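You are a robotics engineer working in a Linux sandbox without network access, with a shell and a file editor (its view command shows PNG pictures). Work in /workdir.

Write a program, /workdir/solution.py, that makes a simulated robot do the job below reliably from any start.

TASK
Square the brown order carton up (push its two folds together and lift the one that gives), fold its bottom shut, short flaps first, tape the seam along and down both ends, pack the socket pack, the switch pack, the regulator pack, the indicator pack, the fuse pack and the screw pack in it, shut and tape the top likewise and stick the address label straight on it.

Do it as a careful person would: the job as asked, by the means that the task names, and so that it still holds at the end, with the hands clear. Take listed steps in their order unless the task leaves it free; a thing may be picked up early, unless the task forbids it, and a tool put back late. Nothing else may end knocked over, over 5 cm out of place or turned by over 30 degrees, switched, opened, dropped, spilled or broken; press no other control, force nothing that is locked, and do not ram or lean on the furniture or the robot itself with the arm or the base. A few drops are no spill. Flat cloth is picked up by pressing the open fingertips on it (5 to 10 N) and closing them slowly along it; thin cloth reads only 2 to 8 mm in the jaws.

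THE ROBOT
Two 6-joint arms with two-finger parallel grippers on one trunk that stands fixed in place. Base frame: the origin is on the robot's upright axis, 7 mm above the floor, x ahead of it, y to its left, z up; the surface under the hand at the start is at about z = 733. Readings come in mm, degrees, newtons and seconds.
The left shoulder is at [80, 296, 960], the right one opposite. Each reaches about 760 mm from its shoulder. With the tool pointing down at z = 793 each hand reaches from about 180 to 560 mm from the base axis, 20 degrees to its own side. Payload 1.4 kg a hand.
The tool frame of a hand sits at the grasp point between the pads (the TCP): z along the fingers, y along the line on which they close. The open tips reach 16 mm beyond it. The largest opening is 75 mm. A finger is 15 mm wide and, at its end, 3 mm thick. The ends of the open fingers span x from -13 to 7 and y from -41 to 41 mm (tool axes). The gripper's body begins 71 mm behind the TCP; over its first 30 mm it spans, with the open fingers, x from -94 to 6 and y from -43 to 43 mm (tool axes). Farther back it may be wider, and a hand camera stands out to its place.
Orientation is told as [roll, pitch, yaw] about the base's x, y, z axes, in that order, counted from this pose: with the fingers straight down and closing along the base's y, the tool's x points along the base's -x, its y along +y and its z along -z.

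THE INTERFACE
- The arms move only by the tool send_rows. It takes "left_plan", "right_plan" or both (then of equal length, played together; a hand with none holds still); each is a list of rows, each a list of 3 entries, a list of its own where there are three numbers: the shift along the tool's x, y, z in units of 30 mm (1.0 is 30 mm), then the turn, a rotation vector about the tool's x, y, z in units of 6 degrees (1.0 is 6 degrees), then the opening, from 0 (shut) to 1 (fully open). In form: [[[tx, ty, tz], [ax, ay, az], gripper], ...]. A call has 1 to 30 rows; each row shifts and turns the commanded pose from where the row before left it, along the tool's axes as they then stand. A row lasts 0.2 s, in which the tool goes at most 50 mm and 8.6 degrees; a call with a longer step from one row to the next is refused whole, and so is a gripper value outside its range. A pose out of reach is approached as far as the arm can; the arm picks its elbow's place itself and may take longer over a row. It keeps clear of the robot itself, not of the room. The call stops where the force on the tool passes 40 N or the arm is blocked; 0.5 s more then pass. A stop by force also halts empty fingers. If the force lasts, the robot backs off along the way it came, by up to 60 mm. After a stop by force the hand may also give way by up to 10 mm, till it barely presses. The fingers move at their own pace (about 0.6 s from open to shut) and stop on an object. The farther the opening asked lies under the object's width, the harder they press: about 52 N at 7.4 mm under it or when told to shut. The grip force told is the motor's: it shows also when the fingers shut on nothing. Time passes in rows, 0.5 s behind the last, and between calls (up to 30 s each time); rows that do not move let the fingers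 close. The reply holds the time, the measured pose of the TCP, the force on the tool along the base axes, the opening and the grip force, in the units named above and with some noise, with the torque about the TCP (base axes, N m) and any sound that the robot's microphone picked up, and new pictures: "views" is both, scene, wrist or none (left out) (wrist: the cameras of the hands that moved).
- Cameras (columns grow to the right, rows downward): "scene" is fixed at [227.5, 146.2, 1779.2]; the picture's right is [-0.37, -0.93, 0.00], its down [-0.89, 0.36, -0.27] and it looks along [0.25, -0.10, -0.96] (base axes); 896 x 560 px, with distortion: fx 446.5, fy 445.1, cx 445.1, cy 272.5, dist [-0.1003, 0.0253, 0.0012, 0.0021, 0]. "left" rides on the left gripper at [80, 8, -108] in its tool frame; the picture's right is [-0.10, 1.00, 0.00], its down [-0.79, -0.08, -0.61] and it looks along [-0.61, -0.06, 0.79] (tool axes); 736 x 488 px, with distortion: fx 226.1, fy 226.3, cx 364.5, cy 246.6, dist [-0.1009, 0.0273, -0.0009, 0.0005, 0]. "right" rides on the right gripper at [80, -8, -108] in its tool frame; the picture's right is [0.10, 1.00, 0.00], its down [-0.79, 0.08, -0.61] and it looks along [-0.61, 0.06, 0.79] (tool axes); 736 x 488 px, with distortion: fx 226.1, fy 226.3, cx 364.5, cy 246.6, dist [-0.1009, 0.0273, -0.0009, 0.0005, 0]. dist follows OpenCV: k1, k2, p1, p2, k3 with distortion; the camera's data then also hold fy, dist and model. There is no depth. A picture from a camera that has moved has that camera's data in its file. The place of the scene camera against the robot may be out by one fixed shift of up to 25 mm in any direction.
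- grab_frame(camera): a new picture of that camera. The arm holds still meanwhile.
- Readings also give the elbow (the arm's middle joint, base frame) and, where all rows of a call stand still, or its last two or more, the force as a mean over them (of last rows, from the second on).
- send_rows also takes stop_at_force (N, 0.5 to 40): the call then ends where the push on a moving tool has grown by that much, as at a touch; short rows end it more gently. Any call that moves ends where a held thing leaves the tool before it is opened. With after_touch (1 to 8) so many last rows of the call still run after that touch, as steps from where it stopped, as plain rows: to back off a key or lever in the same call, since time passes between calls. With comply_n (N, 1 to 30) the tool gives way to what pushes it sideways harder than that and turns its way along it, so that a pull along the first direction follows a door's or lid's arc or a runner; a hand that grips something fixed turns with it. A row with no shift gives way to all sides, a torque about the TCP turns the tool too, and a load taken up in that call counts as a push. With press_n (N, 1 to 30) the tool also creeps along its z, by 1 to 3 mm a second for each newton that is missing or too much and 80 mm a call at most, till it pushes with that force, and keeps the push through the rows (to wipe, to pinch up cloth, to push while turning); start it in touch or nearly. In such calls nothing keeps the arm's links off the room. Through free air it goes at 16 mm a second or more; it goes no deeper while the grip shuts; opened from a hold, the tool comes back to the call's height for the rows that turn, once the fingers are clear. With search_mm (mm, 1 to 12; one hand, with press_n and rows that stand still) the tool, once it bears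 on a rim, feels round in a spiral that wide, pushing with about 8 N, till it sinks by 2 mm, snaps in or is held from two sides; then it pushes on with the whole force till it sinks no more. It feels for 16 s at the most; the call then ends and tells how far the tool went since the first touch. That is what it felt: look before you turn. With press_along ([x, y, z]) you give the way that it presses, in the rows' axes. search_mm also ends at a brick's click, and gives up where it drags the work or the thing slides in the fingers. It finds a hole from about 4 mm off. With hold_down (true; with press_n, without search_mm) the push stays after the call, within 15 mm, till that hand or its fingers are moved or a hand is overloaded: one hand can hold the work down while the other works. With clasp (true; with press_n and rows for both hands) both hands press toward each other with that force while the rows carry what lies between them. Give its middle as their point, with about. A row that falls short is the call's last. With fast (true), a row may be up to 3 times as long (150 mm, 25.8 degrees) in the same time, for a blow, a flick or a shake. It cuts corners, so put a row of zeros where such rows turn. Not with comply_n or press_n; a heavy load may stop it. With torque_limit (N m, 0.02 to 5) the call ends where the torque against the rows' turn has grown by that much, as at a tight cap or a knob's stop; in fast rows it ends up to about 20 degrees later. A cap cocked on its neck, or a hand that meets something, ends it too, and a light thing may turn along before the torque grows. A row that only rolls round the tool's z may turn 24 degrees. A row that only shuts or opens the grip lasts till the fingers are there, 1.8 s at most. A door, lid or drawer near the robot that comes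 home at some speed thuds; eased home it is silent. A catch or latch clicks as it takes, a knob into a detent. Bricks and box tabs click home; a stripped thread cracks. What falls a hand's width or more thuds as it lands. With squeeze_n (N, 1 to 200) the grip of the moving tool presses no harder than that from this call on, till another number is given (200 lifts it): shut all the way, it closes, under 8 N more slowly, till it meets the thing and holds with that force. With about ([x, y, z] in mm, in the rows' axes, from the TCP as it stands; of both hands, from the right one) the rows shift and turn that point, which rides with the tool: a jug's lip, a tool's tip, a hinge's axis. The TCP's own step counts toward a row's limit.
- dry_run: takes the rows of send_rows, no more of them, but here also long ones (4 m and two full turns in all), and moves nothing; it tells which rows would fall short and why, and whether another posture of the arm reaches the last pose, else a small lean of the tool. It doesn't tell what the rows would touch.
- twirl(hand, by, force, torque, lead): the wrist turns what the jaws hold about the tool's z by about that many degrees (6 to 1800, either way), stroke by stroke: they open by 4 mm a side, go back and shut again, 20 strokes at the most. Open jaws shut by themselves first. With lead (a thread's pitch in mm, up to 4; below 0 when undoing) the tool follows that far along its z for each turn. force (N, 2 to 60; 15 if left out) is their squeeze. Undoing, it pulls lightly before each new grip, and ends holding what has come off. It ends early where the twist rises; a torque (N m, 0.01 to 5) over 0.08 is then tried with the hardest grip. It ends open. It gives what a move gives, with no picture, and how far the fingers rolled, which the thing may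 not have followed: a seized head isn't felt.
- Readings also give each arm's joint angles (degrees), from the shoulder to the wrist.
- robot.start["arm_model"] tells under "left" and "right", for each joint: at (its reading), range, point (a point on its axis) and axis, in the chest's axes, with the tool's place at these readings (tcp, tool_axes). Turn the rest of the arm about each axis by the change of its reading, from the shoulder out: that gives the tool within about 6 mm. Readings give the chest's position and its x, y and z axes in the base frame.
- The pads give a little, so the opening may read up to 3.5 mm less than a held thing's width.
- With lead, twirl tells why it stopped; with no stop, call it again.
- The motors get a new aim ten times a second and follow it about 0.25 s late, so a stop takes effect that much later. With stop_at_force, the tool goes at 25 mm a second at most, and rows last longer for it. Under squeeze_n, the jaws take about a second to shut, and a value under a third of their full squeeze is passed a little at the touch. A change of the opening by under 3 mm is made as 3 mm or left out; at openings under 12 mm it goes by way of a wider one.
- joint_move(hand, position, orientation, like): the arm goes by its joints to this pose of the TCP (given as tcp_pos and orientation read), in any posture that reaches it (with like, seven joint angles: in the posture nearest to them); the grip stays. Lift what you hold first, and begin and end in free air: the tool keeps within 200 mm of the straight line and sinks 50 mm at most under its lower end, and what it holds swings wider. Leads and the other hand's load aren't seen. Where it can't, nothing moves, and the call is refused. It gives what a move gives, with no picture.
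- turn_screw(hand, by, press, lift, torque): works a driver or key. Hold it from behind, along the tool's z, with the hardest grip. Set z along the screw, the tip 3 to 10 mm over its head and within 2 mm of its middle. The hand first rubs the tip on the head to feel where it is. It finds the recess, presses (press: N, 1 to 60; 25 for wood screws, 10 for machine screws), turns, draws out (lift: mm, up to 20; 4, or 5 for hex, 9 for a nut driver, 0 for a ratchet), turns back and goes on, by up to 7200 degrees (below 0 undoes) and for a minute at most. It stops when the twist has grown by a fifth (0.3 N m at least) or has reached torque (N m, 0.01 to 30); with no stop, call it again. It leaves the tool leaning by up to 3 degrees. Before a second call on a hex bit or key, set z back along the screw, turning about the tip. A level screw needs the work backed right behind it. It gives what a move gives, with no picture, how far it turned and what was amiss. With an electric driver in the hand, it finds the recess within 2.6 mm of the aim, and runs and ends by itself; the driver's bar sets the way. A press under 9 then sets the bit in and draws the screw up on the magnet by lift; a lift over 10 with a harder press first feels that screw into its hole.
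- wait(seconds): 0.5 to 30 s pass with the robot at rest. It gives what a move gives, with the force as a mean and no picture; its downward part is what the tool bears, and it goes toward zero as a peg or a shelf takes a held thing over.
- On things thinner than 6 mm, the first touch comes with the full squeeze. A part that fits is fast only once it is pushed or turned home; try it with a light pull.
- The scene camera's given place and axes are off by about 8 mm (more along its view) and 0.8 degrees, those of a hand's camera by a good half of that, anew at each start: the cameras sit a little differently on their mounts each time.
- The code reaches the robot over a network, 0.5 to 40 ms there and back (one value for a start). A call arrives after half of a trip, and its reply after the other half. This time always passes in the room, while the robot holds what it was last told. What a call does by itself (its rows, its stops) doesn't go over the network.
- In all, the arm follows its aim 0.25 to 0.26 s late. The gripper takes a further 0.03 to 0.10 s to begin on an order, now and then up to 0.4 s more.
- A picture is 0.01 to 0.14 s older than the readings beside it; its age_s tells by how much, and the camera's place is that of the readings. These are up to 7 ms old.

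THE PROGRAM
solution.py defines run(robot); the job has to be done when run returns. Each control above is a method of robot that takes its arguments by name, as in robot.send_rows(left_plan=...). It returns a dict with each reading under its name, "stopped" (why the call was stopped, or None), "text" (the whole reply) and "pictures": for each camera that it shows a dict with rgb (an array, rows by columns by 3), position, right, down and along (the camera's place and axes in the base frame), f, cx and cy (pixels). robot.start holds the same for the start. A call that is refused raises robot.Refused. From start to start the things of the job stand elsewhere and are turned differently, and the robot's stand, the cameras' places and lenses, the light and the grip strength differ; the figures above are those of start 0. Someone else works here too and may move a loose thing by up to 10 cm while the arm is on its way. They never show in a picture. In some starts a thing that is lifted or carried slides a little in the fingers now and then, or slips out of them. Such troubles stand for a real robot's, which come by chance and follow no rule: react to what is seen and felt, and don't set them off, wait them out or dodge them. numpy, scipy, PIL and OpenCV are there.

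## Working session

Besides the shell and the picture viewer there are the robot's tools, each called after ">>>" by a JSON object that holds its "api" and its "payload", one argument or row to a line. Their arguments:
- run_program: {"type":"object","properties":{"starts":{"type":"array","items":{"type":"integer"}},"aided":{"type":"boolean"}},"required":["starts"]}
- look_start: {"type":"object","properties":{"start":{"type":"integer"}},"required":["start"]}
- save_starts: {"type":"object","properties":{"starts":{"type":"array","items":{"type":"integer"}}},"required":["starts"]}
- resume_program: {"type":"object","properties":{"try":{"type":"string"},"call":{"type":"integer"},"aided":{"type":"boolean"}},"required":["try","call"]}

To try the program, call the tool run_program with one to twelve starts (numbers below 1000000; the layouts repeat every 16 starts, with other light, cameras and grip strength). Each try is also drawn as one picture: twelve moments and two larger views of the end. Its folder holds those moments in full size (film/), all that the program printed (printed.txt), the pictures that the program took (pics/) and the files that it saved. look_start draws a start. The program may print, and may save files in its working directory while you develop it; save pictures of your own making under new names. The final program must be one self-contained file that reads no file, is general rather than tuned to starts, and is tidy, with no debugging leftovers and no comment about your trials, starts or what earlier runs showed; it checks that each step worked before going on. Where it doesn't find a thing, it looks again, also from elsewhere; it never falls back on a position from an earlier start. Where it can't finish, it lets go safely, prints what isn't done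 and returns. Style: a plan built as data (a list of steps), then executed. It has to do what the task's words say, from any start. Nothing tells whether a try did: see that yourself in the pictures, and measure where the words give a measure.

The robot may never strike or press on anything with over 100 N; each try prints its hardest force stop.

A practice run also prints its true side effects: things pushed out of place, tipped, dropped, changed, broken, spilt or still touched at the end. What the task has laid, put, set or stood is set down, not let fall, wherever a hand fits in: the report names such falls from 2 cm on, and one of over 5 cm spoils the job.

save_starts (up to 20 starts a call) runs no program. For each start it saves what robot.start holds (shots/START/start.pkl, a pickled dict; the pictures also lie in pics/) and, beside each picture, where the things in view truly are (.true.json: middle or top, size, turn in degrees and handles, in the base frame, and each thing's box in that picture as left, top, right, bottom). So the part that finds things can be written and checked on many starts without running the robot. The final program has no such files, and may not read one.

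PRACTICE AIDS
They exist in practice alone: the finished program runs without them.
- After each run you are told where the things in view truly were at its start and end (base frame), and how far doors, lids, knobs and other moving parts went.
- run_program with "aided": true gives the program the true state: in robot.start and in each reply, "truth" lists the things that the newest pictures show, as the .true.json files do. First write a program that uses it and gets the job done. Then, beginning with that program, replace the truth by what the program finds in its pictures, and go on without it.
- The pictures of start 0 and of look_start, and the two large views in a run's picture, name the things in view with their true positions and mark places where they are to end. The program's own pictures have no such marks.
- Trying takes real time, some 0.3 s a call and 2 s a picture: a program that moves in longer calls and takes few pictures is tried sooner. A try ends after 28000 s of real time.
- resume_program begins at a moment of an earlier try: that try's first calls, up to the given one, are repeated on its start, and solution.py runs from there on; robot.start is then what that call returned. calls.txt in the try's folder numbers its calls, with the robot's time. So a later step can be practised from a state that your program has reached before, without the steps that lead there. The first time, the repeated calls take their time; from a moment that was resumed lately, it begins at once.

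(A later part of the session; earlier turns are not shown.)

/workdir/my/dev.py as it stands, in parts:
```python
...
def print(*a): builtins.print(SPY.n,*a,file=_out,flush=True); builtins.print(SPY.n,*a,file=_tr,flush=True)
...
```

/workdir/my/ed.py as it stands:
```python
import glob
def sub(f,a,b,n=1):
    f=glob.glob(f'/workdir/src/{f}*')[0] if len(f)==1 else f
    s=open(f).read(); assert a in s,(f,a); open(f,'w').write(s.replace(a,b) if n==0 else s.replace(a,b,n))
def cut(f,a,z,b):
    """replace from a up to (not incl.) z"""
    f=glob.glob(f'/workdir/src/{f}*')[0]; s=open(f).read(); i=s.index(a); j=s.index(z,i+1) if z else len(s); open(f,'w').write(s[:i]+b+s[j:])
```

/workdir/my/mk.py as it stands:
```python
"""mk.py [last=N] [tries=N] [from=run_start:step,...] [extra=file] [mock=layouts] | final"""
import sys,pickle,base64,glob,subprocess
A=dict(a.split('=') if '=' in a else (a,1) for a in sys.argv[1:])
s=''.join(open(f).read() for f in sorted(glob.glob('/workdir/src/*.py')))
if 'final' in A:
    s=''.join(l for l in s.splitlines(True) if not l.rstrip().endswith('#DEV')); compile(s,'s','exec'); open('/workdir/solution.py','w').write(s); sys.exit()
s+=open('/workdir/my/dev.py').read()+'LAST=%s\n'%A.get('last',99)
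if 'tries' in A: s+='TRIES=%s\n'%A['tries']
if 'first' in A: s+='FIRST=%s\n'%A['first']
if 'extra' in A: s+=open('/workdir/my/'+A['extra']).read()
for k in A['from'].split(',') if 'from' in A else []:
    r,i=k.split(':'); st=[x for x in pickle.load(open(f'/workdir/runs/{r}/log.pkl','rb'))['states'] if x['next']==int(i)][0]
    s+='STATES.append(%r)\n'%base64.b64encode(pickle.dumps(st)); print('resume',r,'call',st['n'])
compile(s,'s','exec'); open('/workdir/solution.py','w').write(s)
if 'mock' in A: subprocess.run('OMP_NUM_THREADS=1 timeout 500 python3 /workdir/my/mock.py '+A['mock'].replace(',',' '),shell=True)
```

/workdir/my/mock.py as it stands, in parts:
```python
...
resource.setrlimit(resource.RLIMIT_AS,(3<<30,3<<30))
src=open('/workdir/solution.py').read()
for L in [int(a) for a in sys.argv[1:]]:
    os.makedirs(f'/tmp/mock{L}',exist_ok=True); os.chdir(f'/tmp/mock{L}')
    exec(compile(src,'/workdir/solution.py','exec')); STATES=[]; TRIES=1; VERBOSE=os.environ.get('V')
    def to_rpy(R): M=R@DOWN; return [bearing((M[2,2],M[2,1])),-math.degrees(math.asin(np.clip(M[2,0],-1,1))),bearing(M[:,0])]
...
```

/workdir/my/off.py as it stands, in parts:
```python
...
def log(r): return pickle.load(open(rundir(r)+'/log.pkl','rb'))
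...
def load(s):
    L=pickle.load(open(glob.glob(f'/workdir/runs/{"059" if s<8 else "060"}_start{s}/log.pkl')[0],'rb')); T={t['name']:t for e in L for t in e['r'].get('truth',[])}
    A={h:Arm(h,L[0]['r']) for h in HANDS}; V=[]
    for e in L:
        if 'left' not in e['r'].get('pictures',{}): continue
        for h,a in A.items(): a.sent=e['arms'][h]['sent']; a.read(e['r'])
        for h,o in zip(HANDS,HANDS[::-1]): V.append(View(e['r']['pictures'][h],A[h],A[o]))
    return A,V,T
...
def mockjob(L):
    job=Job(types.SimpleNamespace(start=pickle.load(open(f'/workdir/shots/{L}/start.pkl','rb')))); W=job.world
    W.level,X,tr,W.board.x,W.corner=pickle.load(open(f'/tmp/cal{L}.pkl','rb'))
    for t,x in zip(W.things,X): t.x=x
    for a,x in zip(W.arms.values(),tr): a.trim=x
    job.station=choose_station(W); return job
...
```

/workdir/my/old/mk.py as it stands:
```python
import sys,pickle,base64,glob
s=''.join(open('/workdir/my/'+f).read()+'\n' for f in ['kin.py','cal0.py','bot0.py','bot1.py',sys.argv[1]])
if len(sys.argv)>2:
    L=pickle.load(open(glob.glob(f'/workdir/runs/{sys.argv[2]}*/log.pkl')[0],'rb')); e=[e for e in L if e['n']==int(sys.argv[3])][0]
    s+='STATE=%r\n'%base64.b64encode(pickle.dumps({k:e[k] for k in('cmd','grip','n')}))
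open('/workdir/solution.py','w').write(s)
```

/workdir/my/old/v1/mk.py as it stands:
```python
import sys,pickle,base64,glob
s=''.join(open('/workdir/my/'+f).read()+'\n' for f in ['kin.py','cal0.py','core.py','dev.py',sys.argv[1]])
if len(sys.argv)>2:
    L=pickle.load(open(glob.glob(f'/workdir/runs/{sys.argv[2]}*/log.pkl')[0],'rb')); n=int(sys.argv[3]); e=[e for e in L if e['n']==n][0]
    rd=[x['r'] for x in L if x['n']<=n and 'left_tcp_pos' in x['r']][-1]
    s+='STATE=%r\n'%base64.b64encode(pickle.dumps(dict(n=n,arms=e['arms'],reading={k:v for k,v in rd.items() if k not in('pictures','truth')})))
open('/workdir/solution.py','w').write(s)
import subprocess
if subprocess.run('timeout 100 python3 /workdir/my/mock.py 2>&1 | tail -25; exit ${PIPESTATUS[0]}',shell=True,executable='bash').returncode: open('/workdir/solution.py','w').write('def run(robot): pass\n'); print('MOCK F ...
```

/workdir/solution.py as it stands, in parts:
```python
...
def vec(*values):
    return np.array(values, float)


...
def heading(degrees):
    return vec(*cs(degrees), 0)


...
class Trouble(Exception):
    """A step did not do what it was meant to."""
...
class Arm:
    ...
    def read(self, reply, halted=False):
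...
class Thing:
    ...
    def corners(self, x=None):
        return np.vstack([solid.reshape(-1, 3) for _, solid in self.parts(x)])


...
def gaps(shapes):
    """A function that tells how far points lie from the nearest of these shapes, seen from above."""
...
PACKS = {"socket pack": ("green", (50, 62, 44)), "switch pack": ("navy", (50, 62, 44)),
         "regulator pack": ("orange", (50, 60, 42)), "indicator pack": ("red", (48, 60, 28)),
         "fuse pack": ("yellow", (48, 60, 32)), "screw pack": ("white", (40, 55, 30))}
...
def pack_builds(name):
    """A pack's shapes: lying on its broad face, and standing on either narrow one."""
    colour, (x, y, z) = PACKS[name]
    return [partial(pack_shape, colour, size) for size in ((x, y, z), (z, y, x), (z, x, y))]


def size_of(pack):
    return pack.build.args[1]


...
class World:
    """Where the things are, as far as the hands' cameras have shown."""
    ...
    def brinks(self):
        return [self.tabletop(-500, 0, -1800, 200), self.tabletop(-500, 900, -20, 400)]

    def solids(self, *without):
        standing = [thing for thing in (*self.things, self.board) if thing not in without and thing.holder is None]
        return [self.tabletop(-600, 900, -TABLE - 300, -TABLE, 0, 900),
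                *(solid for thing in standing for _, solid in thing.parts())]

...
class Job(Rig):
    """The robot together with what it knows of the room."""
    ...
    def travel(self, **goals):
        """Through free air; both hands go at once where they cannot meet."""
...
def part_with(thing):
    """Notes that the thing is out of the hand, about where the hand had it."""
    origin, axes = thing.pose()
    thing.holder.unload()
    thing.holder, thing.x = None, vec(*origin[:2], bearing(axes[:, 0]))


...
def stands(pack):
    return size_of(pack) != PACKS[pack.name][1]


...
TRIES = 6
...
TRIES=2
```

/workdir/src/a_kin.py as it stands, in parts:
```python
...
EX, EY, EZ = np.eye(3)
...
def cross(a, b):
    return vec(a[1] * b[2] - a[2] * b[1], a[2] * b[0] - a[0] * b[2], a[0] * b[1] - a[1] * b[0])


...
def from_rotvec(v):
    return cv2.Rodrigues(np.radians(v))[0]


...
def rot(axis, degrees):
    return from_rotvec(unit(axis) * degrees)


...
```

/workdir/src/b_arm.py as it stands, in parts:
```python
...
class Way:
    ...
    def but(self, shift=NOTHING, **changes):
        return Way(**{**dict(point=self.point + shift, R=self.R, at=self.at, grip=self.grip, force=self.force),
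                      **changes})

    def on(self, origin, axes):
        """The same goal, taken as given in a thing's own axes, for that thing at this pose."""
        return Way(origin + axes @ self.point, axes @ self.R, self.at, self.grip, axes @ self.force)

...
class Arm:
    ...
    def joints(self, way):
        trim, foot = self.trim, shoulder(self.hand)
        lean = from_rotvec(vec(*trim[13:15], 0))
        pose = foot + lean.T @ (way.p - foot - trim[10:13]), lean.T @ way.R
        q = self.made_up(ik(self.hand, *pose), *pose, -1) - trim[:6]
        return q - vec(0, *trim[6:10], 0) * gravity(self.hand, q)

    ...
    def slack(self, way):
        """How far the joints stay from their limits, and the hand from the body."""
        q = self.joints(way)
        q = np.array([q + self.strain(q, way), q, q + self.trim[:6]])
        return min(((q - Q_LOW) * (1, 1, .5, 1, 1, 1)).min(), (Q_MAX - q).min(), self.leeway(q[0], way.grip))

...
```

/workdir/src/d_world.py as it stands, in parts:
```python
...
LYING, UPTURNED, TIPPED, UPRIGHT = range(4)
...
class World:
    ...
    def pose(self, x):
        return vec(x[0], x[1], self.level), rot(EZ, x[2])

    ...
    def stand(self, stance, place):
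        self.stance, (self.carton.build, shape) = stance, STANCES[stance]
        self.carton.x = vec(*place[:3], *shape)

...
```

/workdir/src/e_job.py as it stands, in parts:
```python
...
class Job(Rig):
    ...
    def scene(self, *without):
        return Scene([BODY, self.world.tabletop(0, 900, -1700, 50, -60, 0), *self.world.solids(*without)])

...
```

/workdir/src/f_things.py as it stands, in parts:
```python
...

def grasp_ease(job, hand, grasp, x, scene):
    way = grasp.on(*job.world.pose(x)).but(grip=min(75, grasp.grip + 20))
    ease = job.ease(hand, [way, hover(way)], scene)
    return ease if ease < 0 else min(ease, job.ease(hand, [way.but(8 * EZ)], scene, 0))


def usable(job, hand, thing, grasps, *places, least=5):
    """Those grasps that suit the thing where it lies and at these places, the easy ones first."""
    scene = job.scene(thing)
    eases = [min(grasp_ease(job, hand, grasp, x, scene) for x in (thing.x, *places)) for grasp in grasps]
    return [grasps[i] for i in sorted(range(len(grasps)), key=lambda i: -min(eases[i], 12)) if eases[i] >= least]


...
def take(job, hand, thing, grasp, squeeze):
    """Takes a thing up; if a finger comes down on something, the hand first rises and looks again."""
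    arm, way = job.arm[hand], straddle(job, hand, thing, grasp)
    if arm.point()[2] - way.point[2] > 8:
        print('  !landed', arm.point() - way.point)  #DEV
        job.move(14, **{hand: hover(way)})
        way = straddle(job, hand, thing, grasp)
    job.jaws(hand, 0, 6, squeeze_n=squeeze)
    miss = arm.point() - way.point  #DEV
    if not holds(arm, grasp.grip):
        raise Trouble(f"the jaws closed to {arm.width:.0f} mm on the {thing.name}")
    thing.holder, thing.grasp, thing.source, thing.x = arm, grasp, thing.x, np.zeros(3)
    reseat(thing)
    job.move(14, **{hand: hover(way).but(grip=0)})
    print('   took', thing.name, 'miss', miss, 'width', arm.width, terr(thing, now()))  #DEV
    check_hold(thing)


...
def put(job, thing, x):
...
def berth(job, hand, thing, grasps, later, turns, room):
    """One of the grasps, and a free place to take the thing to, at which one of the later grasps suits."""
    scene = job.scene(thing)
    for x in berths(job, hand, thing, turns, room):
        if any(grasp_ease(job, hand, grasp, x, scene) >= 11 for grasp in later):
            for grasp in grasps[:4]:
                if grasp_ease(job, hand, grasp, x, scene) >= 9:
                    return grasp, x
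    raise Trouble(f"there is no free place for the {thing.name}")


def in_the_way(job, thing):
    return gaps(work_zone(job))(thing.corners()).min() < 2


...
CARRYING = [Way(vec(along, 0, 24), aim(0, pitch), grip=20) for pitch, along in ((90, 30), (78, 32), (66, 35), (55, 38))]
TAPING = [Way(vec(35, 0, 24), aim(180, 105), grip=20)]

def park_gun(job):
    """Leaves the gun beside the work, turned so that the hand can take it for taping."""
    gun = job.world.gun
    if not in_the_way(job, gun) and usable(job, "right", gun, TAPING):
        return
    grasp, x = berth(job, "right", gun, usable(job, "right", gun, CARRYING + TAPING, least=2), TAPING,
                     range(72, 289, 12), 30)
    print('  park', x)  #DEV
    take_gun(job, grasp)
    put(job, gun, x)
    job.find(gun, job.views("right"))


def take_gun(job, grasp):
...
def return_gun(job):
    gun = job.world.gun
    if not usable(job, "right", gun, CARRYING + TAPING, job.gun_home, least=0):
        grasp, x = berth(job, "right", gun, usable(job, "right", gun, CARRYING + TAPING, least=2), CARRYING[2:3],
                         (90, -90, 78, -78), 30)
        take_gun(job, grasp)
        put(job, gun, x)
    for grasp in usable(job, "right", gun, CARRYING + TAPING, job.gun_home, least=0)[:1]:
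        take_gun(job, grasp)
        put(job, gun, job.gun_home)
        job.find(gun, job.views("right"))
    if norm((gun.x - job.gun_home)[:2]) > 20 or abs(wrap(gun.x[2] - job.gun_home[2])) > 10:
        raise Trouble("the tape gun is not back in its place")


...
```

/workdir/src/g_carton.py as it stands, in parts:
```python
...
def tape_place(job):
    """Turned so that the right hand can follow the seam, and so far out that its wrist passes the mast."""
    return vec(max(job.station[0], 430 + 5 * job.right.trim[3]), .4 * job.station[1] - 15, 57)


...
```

```bash
cd /workdir/my && cp mockx.py mockx0.py && cat > mockx.py <<'E'
if os.environ.get('FUZZ'):
    import random
    rnd=random.Random(int(os.environ['FUZZ'])*100+L); TRIES=4
    _pool=rnd.choice(pickle.load(open('/workdir/my/trims.pkl','rb')))
    def _survey2(W,views,old=_survey):
        old(W,views); W.level+=rnd.uniform(-4,4)
        for a,t in zip(W.arms.values(),_pool[1]): a.trim=t
        for t in W.things: t.x=t.x+vec(*[rnd.gauss(0,2) for _ in range(3)],0)[:len(t.x)]
    World.survey=_survey2
    EV=dict(move=rnd.choice(list(PACKS)),slip=[rnd.randrange(18),rnd.randrange(18)],n=0)
    def _free(W,t,x):
        C=t.corners(x); return gaps([*W.solids(t)])(C).min()>3 and gaps(W.brinks())(C.mean(0))>30
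    def _approach(job,thing,old=Job.approach,**g):
        if thing.name==EV['move']:
            EV['move']=None
            for _ in range(50):
                x=thing.x+rnd.uniform(50,100)*heading(rnd.uniform(0,360))
                if _free(job.world,thing,x): job.travel(**g); thing.x=x; raise Trouble('*moved %s %s'%(thing.name[:4],x))
        return old(job,thing,**g)
    Job.approach=_approach
    def _take(job,hand,thing,*a,old=take):
        old(job,hand,thing,*a); EV['n']+=1
        if EV['n']-1 in EV['slip']:
            part_with(thing); x0=thing.source
            if hand=='left' and rnd.random()<.5: thing.build=rnd.choice(pack_builds(thing.name))
            thing.x=x0
            for _ in range(50):
                x=x0+vec(rnd.gauss(0,25),rnd.gauss(0,25),rnd.gauss(0,25 if hand=='left' else 12))
                if _free(job.world,thing,x): thing.x=x; break
            raise Trouble('*slip %s %s %s'%(thing.name[:4],thing.x,size_of(thing) if hand=='left' and stands(thing) else ''))
    take=_take
E
cat > fz.sh <<'E'
#!/bin/bash
# fz.sh from to : fuzzed mocks; results in /tmp/fz/
mkdir -p /tmp/fz; cd /workdir/my; export OMP_NUM_THREADS=1 N=200
cat ../src/*.py dev.py > /tmp/fz/prog.py; export PROG=/tmp/fz/prog.py
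for s in $(seq $1 $2); do
FUZZ=$s timeout 900 python3 mock.py 0 1 2 3 4 5 6 7 > /tmp/fz/${s}a.txt 2>&1 & FUZZ=$s timeout 900 python3 mock.py 8 9 10 11 12 13 14 15 > /tmp/fz/${s}b.txt 2>&1; wait; done
E
cat > fs.py <<'E'
import glob,re,sys
lo,hi=map(int,sys.argv[1:3]); n=0
for s in range(lo,hi+1):
  for f in sorted(glob.glob(f'/tmp/fz/{s}[ab].txt')):
    for b in open(f).read().split('--- layout ')[1:]:
        L=b.split('\n'); n+=1; bad=[]
        for l in L[1:]:
            v=[int(x) for x in re.findall(r' (-\d+)',l.split('[')[0].split('(')[0])]
            if ': ' in l and '*' not in l or 'FAILED' in l or 'Error' in l or '!' in l and 'limit' not in l and 'lay down' not in l and v and min(v)<-7: bad.append(re.sub(r' +',' ',re.sub(r' [a-z ]*: ',' ',l))[:70])
        if bad: print(f'{s}/{L[0]}',' | '.join(dict.fromkeys(bad))[:260],'<<',*[l.split()[0]+l.split('*')[1] for l in L if '*' in l][:3*('FAILED' in b)])
print(n,'trials')
E
sed -i "s#^src=open('/workdir/solution.py').read()#src=open(os.environ.get('PROG','/workdir/solution.py')).read()#; s#compile(src,'/workdir/solution.py'#compile(src,os.environ.get('PROG','/workdir/solution.py')#" mock.py
time bash fz.sh 1 2; python3 fs.py 1 2
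```

```text
1/0 15 !near r4-carton -15 r7-carton -14 r9-carton -14 | 18 !near l20-carton -8 <<
1/1 15 !near r4-carton -15 r7-carton -14 r9-carton -14 | 18 !near l20-carton -8 <<
1/2 15 !near r4-carton -15 r7-carton -14 r9-carton -14 | 18 !near l20-carton -8 <<
1/3 15 !near r4-carton -15 r7-carton -14 r9-carton -14 | 18 !near l20-carton -8 <<
1/4 15 !near r4-carton -11 | 18 !near l20-carton -8 <<
1/5 18 !near l20-carton -8 <<
1/6 15 !near r4-carton -15 r7-carton -14 r9-carton -14 | 18 !near l20-carton -8 <<
1/7 15 !near r6-carton -15 | 18 !near l20-carton -8 <<
1/8 15 !near r4-carton -15 r7-carton -14 r9-carton -14 | 18 !near l20-carton -8 | 25 there is no free place for the tape gun | 25 FAILED << 2moved scre [575 344 4] 4slip fuse [598 241 -96] 25slip tape [596 -302 -82]
1/9 15 !near r4-carton -15 r7-carton -14 r9-carton -14 | 18 !near l20-carton -8 <<
1/10 11 there is no free place for the tape gun | 11 FAILED << 4moved fuse [603 129 -18] 11slip tape [455 -385 -126]
1/11 15 !near r4-carton -15 | 18 !near l20-carton -9 <<
1/12 15 !near r4-carton -15 r7-carton -14 r9-carton -14 | 18 !near l20-carton -8 <<
1/13 15 !near r4-carton -12 | 18 !near l20-carton -8 <<
1/14 15 !near r4-carton -15 r7-carton -14 r9-carton -14 | 18 !near l20-carton -8 <<
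1/15 18 !near l20-carton -8 <<
2/0 15 !near r4-carton -15 r7-carton -14 r9-carton -14 | 18 !near l20-carton -8 <<
2/1 15 !near r4-carton -15 r7-carton -14 r9-carton -14 | 18 !near l20-carton -8 <<
2/2 15 !near r4-carton -15 | 18 !near l20-carton -8 <<
2/3 15 !near r4-carton -15 r7-carton -14 r9-carton -14 | 18 !near l20-carton -8 <<
2/4 15 !near r4-carton -9 | 18 !near l20-carton -8 <<
2/5 18 !near l20-carton -8 | 23 !route right -8 (0, 14, 1) [16, 16] [186 -196 1141] <<
2/6 15 !near r4-carton -15 r7-carton -14 r9-carton -14 | 18 !near l20-carton -8 <<
2/7 15 !near r6-carton -16 | 18 !near l20-carton -8 <<
2/8 15 !near r4-carton -15 r7-carton -14 r9-carton -14 | 18 !near l20-carton -8 <<
2/9 15 !near r4-carton -15 r7-carton -14 r9-carton -14 | 18 !near l20-carton -8 <<
2/10 15 !near r4-carton -15 r7-carton -14 r9-carton -14 | 18 !near l20-carton -8 <<
2/11 15 !near r4-carton -15 | 18 !near l20-carton -9 <<
2/12 15 !near r4-carton -15 r7-carton -14 r9-carton -14 | 18 !near l20-carton -8 <<
2/13 18 !near l20-carton -8 <<
2/14 15 !near r4-carton -15 r7-carton -14 r9-carton -14 | 18 !near l20-carton -8 <<
2/15 18 !near l20-carton -8 <<
32 trials
real	6m50.838s
user	13m17.560s
sys	0m0.383s
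```

```bash
cd /workdir/my && sed -i "s/            v=\[int/            if re.match(r'15 +!near r[4-9]-c|18 +!near l20-c',l): continue\n            v=[int/" fs.py; cat > /tmp/v.py <<'E'
import sys; sys.path.insert(0,'/workdir/my')
from off import *
for d in sorted(glob.glob('/workdir/runs/0[7-9]*/log.pkl')):
    r=d.split('/')[-2]
    try: L=log(r); S=L['shots']; T=open(d[:-7]+'trace.txt').read().split('\n')
    except Exception: continue
    for i,l in enumerate(T):
        if '(right hand): the held thing left' in l and '>>' not in l:
            n=int(l.split()[0]); g=lambda e:e['truth'].get('red tape gun')
            a=[g(e) for e in S if e['n']<n and g(e) and g(e)['centre'][2]<785][-1:]; b=[g(e) for e in S if e['n']>n and g(e)][:1]
            k=[int(m.split()[0]) for m in T[:i] if 'took tape' in m][-1:]
            print(r,l.split(':')[0][:20],'after',[n-j for j in k],*[(t['centre'],t['yaw'],t['tilt']) for t in a+b],'FAILED' if any('FAILED' in m for m in T) else '')
E
python3 /tmp/v.py | sed 's/\.0//g'
```

```text
080_start26 246 tape the bottom  after [209] ([381, -462, 763], -132, 0) ([371, -448, 763], -129, 0) FAILED
080_start29 35 move the tape gun after [1] ([555, -188, 773], 2, 0) ([405, -113, 779], 38, 173) FAILED
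083_start26 619 put the tape gun after [90] ([368, -468, 763], -131, 0) ([362, -461, 763], -132, 0) 
083_start41 532 tape the top sea after [331] ([290, -615, 762], 3, 0) ([280, -639, 762], 5, 0) 
085_start51 34 move the tape gun after [] ([499, -340, 769], -1, 0) ([498, -353, 769], 2, 0) 
085_start55 164 tape the bottom  after [130] ([387, -464, 761], -133, 0) ([379, -440, 761], -129, 0) 
086_start62 200 tape the bottom  after [1] ([362, -472, 773], -108, 0) ([341, -438, 773], -91, 0) 
086_start62 502 tape the top sea after [284] ([335, -442, 773], -92, 0) ([314, -432, 773], -91, 0) 
086_start72 34 move the tape gun after [] ([416, -264, 778], -13, 0) ([417, -260, 778], -12, 0) 
093_start117 35 move the tape gun after [1] ([591, -129, 777], 15, 0) ([544, -199, 777], -12, 0) 
```

```bash
cd /workdir && python3 - <<'E'
import sys; sys.path.insert(0,'my')
from ed import *
sub('f','''def grasp_ease(job''','''def squared(grasp):
    """The grasp once the jaws have shut: they turn the thing until its sides lie flat on the pads."""
    across = grasp.R[:, 1]
    return grasp.but(R=from_rotvec(np.degrees(cross(across, across.round()))) @ grasp.R)


def grasp_ease(job''')
sub('f','''    eases = [min(grasp_ease(job, hand, grasp, x, scene) for x in (thing.x, *places)) for grasp in grasps]
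''','''    eases = [min([grasp_ease(job, hand, grasp, thing.x, scene),
                  *(grasp_ease(job, hand, squared(grasp), x, scene) for x in places)]) for grasp in grasps]
''')
sub('f',"thing.x = arm, grasp, thing.x","thing.x = arm, squared(grasp), thing.x")
sub('f',"if grasp_ease(job, hand, grasp, x, scene) >= 9:","if grasp_ease(job, hand, squared(grasp), x, scene) >= 9:")
cut('f','def park_gun','    print(\'  park','''def gun_grasps(job, *places, least=2):
    """The grasps that suit the gun; if no upright one does, those that lean to either side."""
    upright = CARRYING + TAPING
    leaning = [grasp.but(3 * EZ, R=rot(EX, lean) @ grasp.R) for lean in (15, -15) for grasp in upright]
    suiting = partial(usable, job, "right", job.world.gun, least=least)
    return suiting(upright, *places) or suiting(leaning, *places)


def park_gun(job):
    """Leaves the gun beside the work, turned so that the hand can take it for taping."""
    gun = job.world.gun
    if not in_the_way(job, gun) and usable(job, "right", gun, TAPING):
        return
    grasp, x = berth(job, "right", gun, gun_grasps(job), TAPING, range(72, 289, 12), 30)
''')
cut('f','''    if not usable(job, "right", gun, CARRYING + TAPING, job.gun_home''','''        take_gun(job, grasp)
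        put(job, gun, x)''','''    if not gun_grasps(job, job.gun_home, least=0):
        grasp, x = berth(job, "right", gun, gun_grasps(job), CARRYING[2:3], (90, -90, 78, -78), 30)
''')
sub('f','usable(job, "right", gun, CARRYING + TAPING, job.gun_home, least=0)[:1]','gun_grasps(job, job.gun_home, least=0)[:1]')
E
cd my; cat > /tmp/v.py <<'E'
import sys; sys.path.insert(0,'/workdir/my')
from off import *
for L,x in ((10,(455,-385,-126)),(8,(596,-302,-82))):
    job=mockjob(L); W=job.world; W.stand(UPTURNED,tape_place(job)); g=W.gun; g.x=vec(*x); sc=job.scene(g); A=job.right
    print(W.feeder.x,in_the_way(job,g))
    for gr in CARRYING+TAPING:
        for lean in (0,15,-15):
            q=gr.but(R=rot(EX,lean)@gr.R); w=q.on(*g.pose()).but(grip=40); print('%.0f(%.0f)'%(grasp_ease(job,'right',q,g.x,sc),A.slack(w)),end=' ')
        print(A.joints(gr.on(*g.pose())))
    try: print(berth(job,'right',g,gun_grasps(job),TAPING,range(72,289,12),30)[1])
    except Trouble as t: print(t)
E
python3 /tmp/v.py
```

```text
[521 -464 -35] False
-5(13) 9(12) -2(15) [-22 43 99 43 89 101]
-5(8) 9(6) -5(11) [-17 45 94 50 101 106]
-5(2) -107(-1) -114(6) [-13 49 87 59 111 112]
-112(-4) -125(-9) -132(-2) [-9 55 79 69 120 118]
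-5(28) 4(37) -111(7) [-6 56 78 58 102 -62]
[393 -542 108]
[365 -440 -2] False
-141(-15) 12(18) -206(-45) [-8 84 -9 82 89 77]
-130(-10) 12(22) -197(-41) [-5 84 2 80 101 80]
-121(-6) 13(24) -188(-37) [-1 84 11 79 113 83]
-116(1) 14(24) -181(-33) [2 79 24 72 124 86]
-116(-1) 12(23) -179(-32) [5 82 21 76 104 -90]
[580 -300 288]
```

```bash
cd /workdir && python3 my/mk.py tries=2 mock=10 | cut -c1-100 | tail -8 && python3 my/mk.py && (nohup bash my/fz.sh 3 9 > /dev/null 2>&1 &)
```

```text
9   !route right -4 (0, 3, 10, 1) [16, 16] [182 -203 1126]
15   !near r4-carton -15 r7-carton -14 r9-carton -14
15   !route left 0 (0, 2, 12, 1) [14, 16] [186 219 1126]
15   !near l20-carton -1
17   !near l20-carton -7
18   !near l20-carton -8
23   !route right -5 (0, 3, 13, 1) [16, 16] [182 -203 1126]
end == end t1243 real 23
```

>>> {"api": "run_program", "payload": {
  "starts": [128,129,130,131,132,133,134,135,136,137,138,139],
  "aided": true
}}

```text
start 128: the program ran to its end; ended at 1675 s after 767 calls; force stops 0; side effects: none; picture: runs/096_start128/film.png
truly, at the start (base frame, mm): brown order carton middle [371.0, 14.0, 735.0], turned -99.0 degrees; socket pack middle [683.0, 281.0, 755.0], turned 1.0 degrees; brown order carton inside top [325.0, 21.0, 811.0], turned -99.0 degrees; switch pack middle [332.0, 279.0, 755.0], turned -162.0 degrees; regulator pack middle [335.0, 189.0, 754.0], turned -93.0 degrees; indicator pack middle [407.0, 377.0, 747.0], turned -108.0 degrees; fuse pack middle [540.0, 165.0, 749.0], turned 12.0 degrees; screw pack middle [500.0, 303.0, 748.0], turned -99.0 degrees; address label middle [388.0, -503.0, 808.0], turned -93.0 degrees; brown order carton back bottom flap middle [258.0, -120.0, 744.0],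 turned to 0.0 degrees (shut 90.0, open 0.0); brown order carton left bottom flap middle [290.0, 62.0, 741.0], turned to 0.0 degrees (shut 90.0, open 0.0); brown order carton front bottom flap middle [281.0, 28.0, 735.0], turned to 0.0 degrees (shut 90.0, open 0.0); brown order carton back wall middle [348.0, -134.0, 744.0], turned to 178.0 degrees (shut 90.0, open 0.0); brown order carton left wall middle [376.0, 48.0, 741.0], turned to 2.0 degrees (shut 90.0, open 0.0); brown order carton left top flap middle [463.0, 35.0, 741.0], turned to 0.0 degrees (shut 90.0, open 0.0); brown order carton back top flap middle [438.0, -149.0, 744.0], turned to 0.0 degrees (shut 90.0, open 0.0)
truly, at the end (base frame, mm): brown order carton middle [486.0, -7.0, 788.0], turned -98.0 degrees; address label middle [438.0, 5.0, 843.0], turned -9.0 degrees; red tape gun middle [435.0, -306.0, 762.0], turned -18.0 degrees; label feeder middle [414.0, -505.0, 770.0], turned -93.0 degrees; brown order carton left top flap middle [421.0, 73.0, 836.0], turned to 91.5 degrees (shut 90.0, open 0.0); brown order carton right top flap middle [398.0, -73.0, 836.0], turned to 91.1 degrees (shut 90.0, open 0.0); brown order carton left wall middle [424.0, 111.0, 788.0], turned to 87.4 degrees (shut 90.0, open 0.0); brown order carton right wall middle [394.0, -111.0, 788.0], turned to 87.4 degrees (shut 90.0, open 0.0); brown order carton back top flap middle [371.0, 2.0, 841.0], turned to 90.2 degrees (shut 90.0, open 0.0); brown order carton front top flap middle [448.0, -2.0, 841.0], turned to 90.3 degrees (shut 90.0, open 0.0); brown order carton back wall middle [333.0, 7.0, 788.0], turned to 92.6 degrees (shut 90.0, open 0.0)
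truly, parts that move: brown order carton back bottom flap turns from 90 (shut) to 0 (open) degrees: 0 at the start, 0 to 90.4 on the way, 90 at the end; brown order carton left bottom flap turns from 90 (shut) to 0 (open) degrees: 0 at the start, 0 to 150.3 on the way, 89.7 at the end; brown order carton front bottom flap turns from 90 (shut) to 0 (open) degrees: 0 at the start, 0 to 90.4 on the way, 90 at the end; brown order carton back wall turns from 90 (shut) to 0 (open) degrees: 178 at the start, 45 to 178 on the way, 92.6 at the end; brown order carton left wall turns from 90 (shut) to 0 (open) degrees: 2 at the start, 2 to 135 on the way, 87.4 at the end; brown order carton left top flap turns from 90 (shut) to 0 (open) degrees: 0 at the start, -1.5 to 151.2 on the way, 91.5 at the end; brown order carton back top flap turns from 90 (shut) to 0 (open) degrees: 0 at the start, 0 to 90.4 on the way, 90.2 at the end; brown order carton front top flap turns from 90 (shut) to 0 (open) degrees: 0 at the start, 0 to 90.4 on the way, 90.3 at the end

start 129: the program ran to its end; ended at 1409 s after 588 calls; force stops 0; side effects: none; picture: runs/096_start129/film.png
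truly, at the start (base frame, mm): brown order carton middle [482.0, 87.0, 745.0], turned -107.0 degrees; socket pack middle [334.0, 183.0, 765.0], turned -130.0 degrees; brown order carton inside top [437.0, 101.0, 822.0], turned -107.0 degrees; switch pack middle [494.0, 296.0, 765.0], turned -165.0 degrees; regulator pack middle [672.0, 69.0, 764.0], turned 118.0 degrees; indicator pack middle [610.0, 266.0, 757.0], turned -176.0 degrees; fuse pack middle [698.0, 334.0, 759.0], turned 173.0 degrees; screw pack middle [688.0, -26.0, 758.0], turned -125.0 degrees; address label middle [605.0, -518.0, 818.0], turned -98.0 degrees; brown order carton back bottom flap middle [350.0, -29.0, 754.0], turned to 0.0 degrees (shut 90.0, open 0.0); brown order carton back wall middle [438.0, -56.0, 754.0], turned to 178.0 degrees (shut 90.0, open 0.0); brown order carton left bottom flap middle [408.0, 146.0, 751.0], turned to 0.0 degrees (shut 90.0, open 0.0); brown order carton front bottom flap middle [394.0, 114.0, 745.0], turned to 0.0 degrees (shut 90.0, open 0.0); brown order carton back top flap middle [525.0, -83.0, 754.0], turned to 0.0 degrees (shut 90.0, open 0.0); brown order carton left wall middle [492.0, 121.0, 751.0], turned to 2.0 degrees (shut 90.0, open 0.0); brown order carton left top flap middle [576.0, 95.0, 751.0], turned to 0.0 degrees (shut 90.0, open 0.0)
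truly, at the end (base frame, mm): brown order carton middle [494.0, -12.0, 798.0], turned -97.0 degrees; address label middle [443.0, -13.0, 853.0], turned -6.0 degrees; red tape gun middle [486.0, -354.0, 772.0], turned 2.0 degrees; brown order carton right top flap middle [408.0, -79.0, 847.0], turned to 91.0 degrees (shut 90.0, open 0.0); brown order carton right wall middle [405.0, -117.0, 798.0], turned to 87.4 degrees (shut 90.0, open 0.0); brown order carton left top flap middle [428.0, 67.0, 846.0], turned to 92.1 degrees (shut 90.0, open 0.0); brown order carton left wall middle [430.0, 105.0, 798.0], turned to 87.4 degrees (shut 90.0, open 0.0); label feeder middle [631.0, -522.0, 781.0], turned -98.0 degrees; brown order carton back top flap middle [379.0, -5.0, 851.0], turned to 90.2 degrees (shut 90.0, open 0.0); brown order carton front top flap middle [456.0, -7.0, 851.0], turned to 90.3 degrees (shut 90.0, open 0.0); brown order carton back wall middle [341.0, -1.0, 798.0], turned to 92.6 degrees (shut 90.0, open 0.0)
truly, parts that move: brown order carton back bottom flap turns from 90 (shut) to 0 (open) degrees: 0 at the start, 0 to 90.4 on the way, 90 at the end; brown order carton back wall turns from 90 (shut) to 0 (open) degrees: 178 at the start, 45 to 178 on the way, 92.6 at the end; brown order carton left bottom flap turns from 90 (shut) to 0 (open) degrees: 0 at the start, 0 to 153.4 on the way, 89.7 at the end; brown order carton front bottom flap turns from 90 (shut) to 0 (open) degrees: 0 at the start, 0 to 90.4 on the way, 90 at the end; brown order carton back top flap turns from 90 (shut) to 0 (open) degrees: 0 at the start, 0 to 90.3 on the way, 90.2 at the end; brown order carton left wall turns from 90 (shut) to 0 (open) degrees: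 2 at the start, 2 to 135 on the way, 87.4 at the end; brown order carton left top flap turns from 90 (shut) to 0 (open) degrees: 0 at the start, -0.6 to 152.2 on the way, 92.1 at the end; brown order carton front top flap turns from 90 (shut) to 0 (open) degrees: 0 at the start, 0 to 90.4 on the way, 90.3 at the end

start 130: the program ran to its end; ended at 1320 s after 551 calls; force stops 0; side effects: none; picture: runs/096_start130/film.png
truly, at the start (base frame, mm): socket pack middle [487.0, 476.0, 772.0], turned 13.0 degrees; brown order carton inside top [378.0, 129.0, 828.0], turned -97.0 degrees; switch pack middle [324.0, 330.0, 772.0], turned -52.0 degrees; regulator pack middle [586.0, 477.0, 771.0], turned 158.0 degrees; indicator pack middle [660.0, 334.0, 764.0], turned 102.0 degrees; fuse pack middle [452.0, 341.0, 766.0], turned -84.0 degrees; screw pack middle [613.0, 162.0, 765.0], turned -1.0 degrees; address label middle [439.0, -387.0, 825.0], turned -97.0 degrees; brown order carton back bottom flap middle [316.0, -15.0, 761.0], turned to 0.0 degrees (shut 90.0, open 0.0); brown order carton back wall middle [407.0, -26.0, 761.0], turned to 178.0 degrees (shut 90.0, open 0.0); brown order carton front bottom flap middle [334.0, 134.0, 752.0], turned to 0.0 degrees (shut 90.0, open 0.0); brown order carton left bottom flap middle [342.0, 168.0, 758.0], turned to 0.0 degrees (shut 90.0, open 0.0); brown order carton back top flap middle [497.0, -37.0, 761.0], turned to 0.0 degrees (shut 90.0, open 0.0); red tape gun middle [386.0, -230.0, 779.0], turned -7.0 degrees; brown order carton left wall middle [429.0, 158.0, 758.0], turned to 2.0 degrees (shut 90.0, open 0.0); brown order carton front top flap middle [515.0, 112.0,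 752.0], turned to 0.0 degrees (shut 90.0, open 0.0)
truly, at the end (base frame, mm): brown order carton middle [509.0, -2.0, 805.0], turned -92.0 degrees; address label middle [459.0, 1.0, 860.0], turned -1.0 degrees; label feeder middle [464.0, -390.0, 787.0], turned -97.0 degrees; red tape gun middle [387.0, -226.0, 779.0], turned -6.0 degrees; brown order carton left top flap middle [436.0, 73.0, 854.0], turned to 89.9 degrees (shut 90.0, open 0.0); brown order carton left wall middle [436.0, 111.0, 805.0], turned to 88.8 degrees (shut 90.0, open 0.0); brown order carton right top flap middle [429.0, -74.0, 853.0], turned to 91.9 degrees (shut 90.0, open 0.0); brown order carton right wall middle [429.0, -112.0, 805.0], turned to 88.8 degrees (shut 90.0, open 0.0); brown order carton back top flap middle [394.0, -1.0, 858.0], turned to 90.2 degrees (shut 90.0, open 0.0); brown order carton front top flap middle [471.0, 0.0, 858.0], turned to 90.2 degrees (shut 90.0, open 0.0); brown order carton back wall middle [356.0, 0.0, 805.0], turned to 91.2 degrees (shut 90.0, open 0.0)
truly, parts that move: brown order carton back bottom flap turns from 90 (shut) to 0 (open) degrees: 0 at the start, 0 to 90.4 on the way, 90 at the end; brown order carton back wall turns from 90 (shut) to 0 (open) degrees: 178 at the start, 45 to 178 on the way, 91.2 at the end; brown order carton front bottom flap turns from 90 (shut) to 0 (open) degrees: 0 at the start, 0 to 90.4 on the way, 90 at the end; brown order carton left bottom flap turns from 90 (shut) to 0 (open) degrees: 0 at the start, 0 to 151.8 on the way, 89.7 at the end; brown order carton back top flap turns from 90 (shut) to 0 (open) degrees: 0 at the start, -0.2 to 90.4 on the way, 90.2 at the end; brown order carton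 left wall turns from 90 (shut) to 0 (open) degrees: 2 at the start, 2 to 135 on the way, 88.8 at the end; brown order carton front top flap turns from 90 (shut) to 0 (open) degrees: 0 at the start, 0 to 90.4 on the way, 90.2 at the end; brown order carton left top flap turns from 90 (shut) to 0 (open) degrees: 0 at the start, -1.2 to 133.6 on the way, 89.9 at the end

start 131: the program ran to its end; ended at 1309 s after 543 calls; force stops 0; side effects: none; picture: runs/096_start131/film.png
truly, at the start (base frame, mm): socket pack middle [319.0, 279.0, 762.0], turned 144.0 degrees; brown order carton inside top [369.0, 22.0, 818.0], turned -114.0 degrees; switch pack middle [273.0, 141.0, 762.0], turned 161.0 degrees; regulator pack middle [410.0, 268.0, 761.0], turned -109.0 degrees; indicator pack middle [453.0, 406.0, 754.0], turned -92.0 degrees; fuse pack middle [268.0, 378.0, 756.0], turned 94.0 degrees; screw pack middle [555.0, 176.0, 755.0], turned -34.0 degrees; address label middle [388.0, -479.0, 815.0], turned -94.0 degrees; brown order carton back bottom flap middle [268.0, -97.0, 751.0], turned to 0.0 degrees (shut 90.0, open 0.0); brown order carton front bottom flap middle [329.0, 40.0, 742.0], turned to 0.0 degrees (shut 90.0, open 0.0); brown order carton back wall middle [351.0, -134.0, 751.0], turned to 178.0 degrees (shut 90.0, open 0.0); brown order carton left bottom flap middle [346.0, 70.0, 748.0], turned to 0.0 degrees (shut 90.0, open 0.0); brown order carton left wall middle [426.0, 35.0, 748.0], turned to 2.0 degrees (shut 90.0, open 0.0); brown order carton back top flap middle [435.0, -171.0, 751.0], turned to 0.0 degrees (shut 90.0, open 0.0); brown order carton front top flap middle [496.0, -34.0, 742.0], turned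 to 0.0 degrees (shut 90.0, open 0.0); brown order carton left top flap middle [506.0, 0.0, 748.0], turned to 0.0 degrees (shut 90.0, open 0.0)
truly, at the end (base frame, mm): brown order carton middle [496.0, 0.0, 795.0], turned -92.0 degrees; address label middle [441.0, 7.0, 850.0], turned -2.0 degrees; label feeder middle [413.0, -481.0, 777.0], turned -94.0 degrees; red tape gun middle [496.0, -338.0, 769.0], turned 0.0 degrees; brown order carton right top flap middle [415.0, -75.0, 843.0], turned to 90.8 degrees (shut 90.0, open 0.0); brown order carton left top flap middle [423.0, 73.0, 843.0], turned to 90.9 degrees (shut 90.0, open 0.0); brown order carton left wall middle [423.0, 111.0, 795.0], turned to 87.4 degrees (shut 90.0, open 0.0); brown order carton right wall middle [416.0, -113.0, 795.0], turned to 87.4 degrees (shut 90.0, open 0.0); brown order carton back top flap middle [381.0, -3.0, 848.0], turned to 90.2 degrees (shut 90.0, open 0.0); brown order carton front top flap middle [458.0, 1.0, 848.0], turned to 90.3 degrees (shut 90.0, open 0.0); brown order carton back wall middle [342.0, -2.0, 795.0], turned to 92.6 degrees (shut 90.0, open 0.0)
truly, parts that move: brown order carton back bottom flap turns from 90 (shut) to 0 (open) degrees: 0 at the start, 0 to 90.4 on the way, 90 at the end; brown order carton front bottom flap turns from 90 (shut) to 0 (open) degrees: 0 at the start, 0 to 90.4 on the way, 90 at the end; brown order carton back wall turns from 90 (shut) to 0 (open) degrees: 178 at the start, 45 to 178 on the way, 92.6 at the end; brown order carton left bottom flap turns from 90 (shut) to 0 (open) degrees: 0 at the start, 0 to 151.7 on the way, 89.7 at the end; brown order carton left wall turns from 90 (shut) to 0 (open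) degrees: 2 at the start, 2 to 135 on the way, 87.4 at the end; brown order carton back top flap turns from 90 (shut) to 0 (open) degrees: 0 at the start, 0 to 90.4 on the way, 90.2 at the end; brown order carton front top flap turns from 90 (shut) to 0 (open) degrees: 0 at the start, 0 to 90.4 on the way, 90.3 at the end; brown order carton left top flap turns from 90 (shut) to 0 (open) degrees: 0 at the start, -1.5 to 150.3 on the way, 90.9 at the end

start 132: the program ran to its end; ended at 1382 s after 572 calls; force stops 0; side effects: none; picture: runs/096_start132/film.png
truly, at the start (base frame, mm): socket pack middle [414.0, 599.0, 770.0], turned -114.0 degrees; brown order carton inside top [517.0, 253.0, 827.0], turned -163.0 degrees; switch pack middle [410.0, 461.0, 770.0], turned -144.0 degrees; regulator pack middle [407.0, 361.0, 769.0], turned -30.0 degrees; indicator pack middle [584.0, 443.0, 762.0], turned -123.0 degrees; fuse pack middle [288.0, 394.0, 764.0], turned 74.0 degrees; screw pack middle [615.0, 565.0, 763.0], turned 155.0 degrees; address label middle [543.0, -354.0, 823.0], turned -100.0 degrees; brown order carton right top flap middle [378.0, 71.0, 753.0], turned to -0.0 degrees (shut 90.0, open 0.0); brown order carton back top flap middle [413.0, 77.0, 759.0], turned to 0.0 degrees (shut 90.0, open 0.0); brown order carton right wall middle [353.0, 155.0, 753.0], turned to 2.0 degrees (shut 90.0, open 0.0); brown order carton back wall middle [386.0, 165.0, 759.0], turned to 178.0 degrees (shut 90.0, open 0.0); brown order carton back bottom flap middle [360.0, 253.0, 759.0], turned to 0.0 degrees (shut 90.0, open 0.0); brown order carton right bottom flap middle [328.0, 239.0, 753.0], turned to -0.0 degrees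 (shut 90.0, open 0.0); brown order carton front bottom flap middle [504.0, 295.0, 750.0], turned to 0.0 degrees (shut 90.0, open 0.0); brown order carton front top flap middle [556.0, 120.0, 750.0], turned to 0.0 degrees (shut 90.0, open 0.0)
truly, at the end (base frame, mm): brown order carton middle [491.0, 77.0, 803.0], turned -96.0 degrees; address label middle [444.0, 89.0, 858.0], turned -7.0 degrees; brown order carton left top flap middle [424.0, 155.0, 852.0], turned to 90.6 degrees (shut 90.0, open 0.0); brown order carton left wall middle [427.0, 193.0, 803.0], turned to 87.4 degrees (shut 90.0, open 0.0); label feeder middle [569.0, -358.0, 786.0], turned -100.0 degrees; brown order carton back top flap middle [376.0, 83.0, 856.0], turned to 90.2 degrees (shut 90.0, open 0.0); brown order carton front top flap middle [453.0, 81.0, 856.0], turned to 90.2 degrees (shut 90.0, open 0.0); brown order carton back wall middle [338.0, 87.0, 803.0], turned to 92.6 degrees (shut 90.0, open 0.0); red tape gun middle [522.0, -144.0, 777.0], turned 4.0 degrees; brown order carton right top flap middle [405.0, 9.0, 851.0], turned to 91.5 degrees (shut 90.0, open 0.0); brown order carton right wall middle [402.0, -29.0, 803.0], turned to 87.4 degrees (shut 90.0, open 0.0)
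truly, parts that move: brown order carton right top flap turns from 90 (shut) to 0 (open) degrees: -0 at the start, -0 to 151 on the way, 91.5 at the end; brown order carton back top flap turns from 90 (shut) to 0 (open) degrees: 0 at the start, 0 to 90.4 on the way, 90.2 at the end; brown order carton right wall turns from 90 (shut) to 0 (open) degrees: 2 at the start, 2 to 90.8 on the way, 87.4 at the end; brown order carton back wall turns from 90 (shut) to 0 (open) degrees: 178 at the start, 45 to 178 on the way, 92.6 at the end; brown order carton back bottom flap turns from 90 (shut) to 0 (open) degrees: 0 at the start, 0 to 90.4 on the way, 90 at the end; brown order carton right bottom flap turns from 90 (shut) to 0 (open) degrees: -0 at the start, -0 to 152.1 on the way, 89.7 at the end; brown order carton front bottom flap turns from 90 (shut) to 0 (open) degrees: 0 at the start, 0 to 90.4 on the way, 90 at the end; brown order carton front top flap turns from 90 (shut) to 0 (open) degrees: 0 at the start, 0 to 90.4 on the way, 90.2 at the end

start 133: the program ran to its end; ended at 1375 s after 572 calls; force stops 0; side effects: none; picture: runs/096_start133/film.png
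truly, at the start (base frame, mm): brown order carton middle [426.0, 162.0, 750.0], turned -88.0 degrees; socket pack middle [473.0, 557.0, 770.0], turned 34.0 degrees; brown order carton inside top [379.0, 161.0, 826.0], turned -88.0 degrees; switch pack middle [337.0, 404.0, 770.0], turned -160.0 degrees; regulator pack middle [625.0, 460.0, 769.0], turned 81.0 degrees; indicator pack middle [448.0, 366.0, 762.0], turned -151.0 degrees; fuse pack middle [607.0, 355.0, 764.0], turned 84.0 degrees; screw pack middle [641.0, 280.0, 763.0], turned 57.0 degrees; address label middle [515.0, -336.0, 823.0], turned -105.0 degrees; brown order carton back bottom flap middle [339.0, 10.0, 759.0], turned to 0.0 degrees (shut 90.0, open 0.0); brown order carton front bottom flap middle [335.0, 160.0, 750.0], turned to 0.0 degrees (shut 90.0, open 0.0); brown order carton back wall middle [430.0, 13.0, 759.0], turned to 178.0 degrees (shut 90.0, open 0.0); brown order carton left bottom flap middle [338.0, 195.0, 756.0], turned to 0.0 degrees (shut 90.0, open 0.0); brown order carton left wall middle [425.0, 198.0, 756.0], turned to 2.0 degrees (shut 90.0, open 0.0); brown order carton left top flap middle [513.0, 200.0, 756.0], turned to 0.0 degrees (shut 90.0, open 0.0); brown order carton back top flap middle [522.0, 15.0, 759.0], turned to 0.0 degrees (shut 90.0, open 0.0)
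truly, at the end (base frame, mm): brown order carton middle [494.0, 41.0, 803.0], turned -96.0 degrees; address label middle [442.0, 47.0, 858.0], turned -5.0 degrees; brown order carton left top flap middle [426.0, 119.0, 851.0], turned to 91.0 degrees (shut 90.0, open 0.0); label feeder middle [540.0, -343.0, 785.0], turned -105.0 degrees; brown order carton left wall middle [428.0, 157.0, 803.0], turned to 87.4 degrees (shut 90.0, open 0.0); brown order carton back top flap middle [378.0, 46.0, 856.0], turned to 90.2 degrees (shut 90.0, open 0.0); brown order carton front top flap middle [456.0, 45.0, 856.0], turned to 89.8 degrees (shut 90.0, open 0.0); brown order carton right wall middle [406.0, -66.0, 803.0], turned to 87.4 degrees (shut 90.0, open 0.0); brown order carton right top flap middle [408.0, -27.0, 852.0], turned to 90.7 degrees (shut 90.0, open 0.0); brown order carton back wall middle [340.0, 50.0, 803.0], turned to 92.6 degrees (shut 90.0, open 0.0); red tape gun middle [590.0, -127.0, 777.0], turned 16.0 degrees
truly, parts that move: brown order carton back bottom flap turns from 90 (shut) to 0 (open) degrees: 0 at the start, 0 to 90.4 on the way, 90 at the end; brown order carton front bottom flap turns from 90 (shut) to 0 (open) degrees: 0 at the start, 0 to 90.4 on the way, 90 at the end; brown order carton back wall turns from 90 (shut) to 0 (open) degrees: 178 at the start, 45 to 178 on the way, 92.6 at the end; brown order carton left bottom flap turns from 90 (shut) to 0 (open) degrees: 0 at the start, 0 to 151.1 on the way, 89.7 at the end; brown order carton left wall turns from 90 (shut) to 0 (open) degrees: 2 at the start, 2 to 135 on the way, 87.4 at the end; brown order carton left top flap turns from 90 (shut) to 0 (open) degrees: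 0 at the start, -1.5 to 150.4 on the way, 91 at the end; brown order carton back top flap turns from 90 (shut) to 0 (open) degrees: 0 at the start, 0 to 90.4 on the way, 90.2 at the end; brown order carton front top flap turns from 90 (shut) to 0 (open) degrees: 0 at the start, -0.3 to 90.3 on the way, 89.8 at the end

start 134: the program ran to its end; ended at 1311 s after 552 calls; force stops 0; side effects: none; picture: runs/096_start134/film.png
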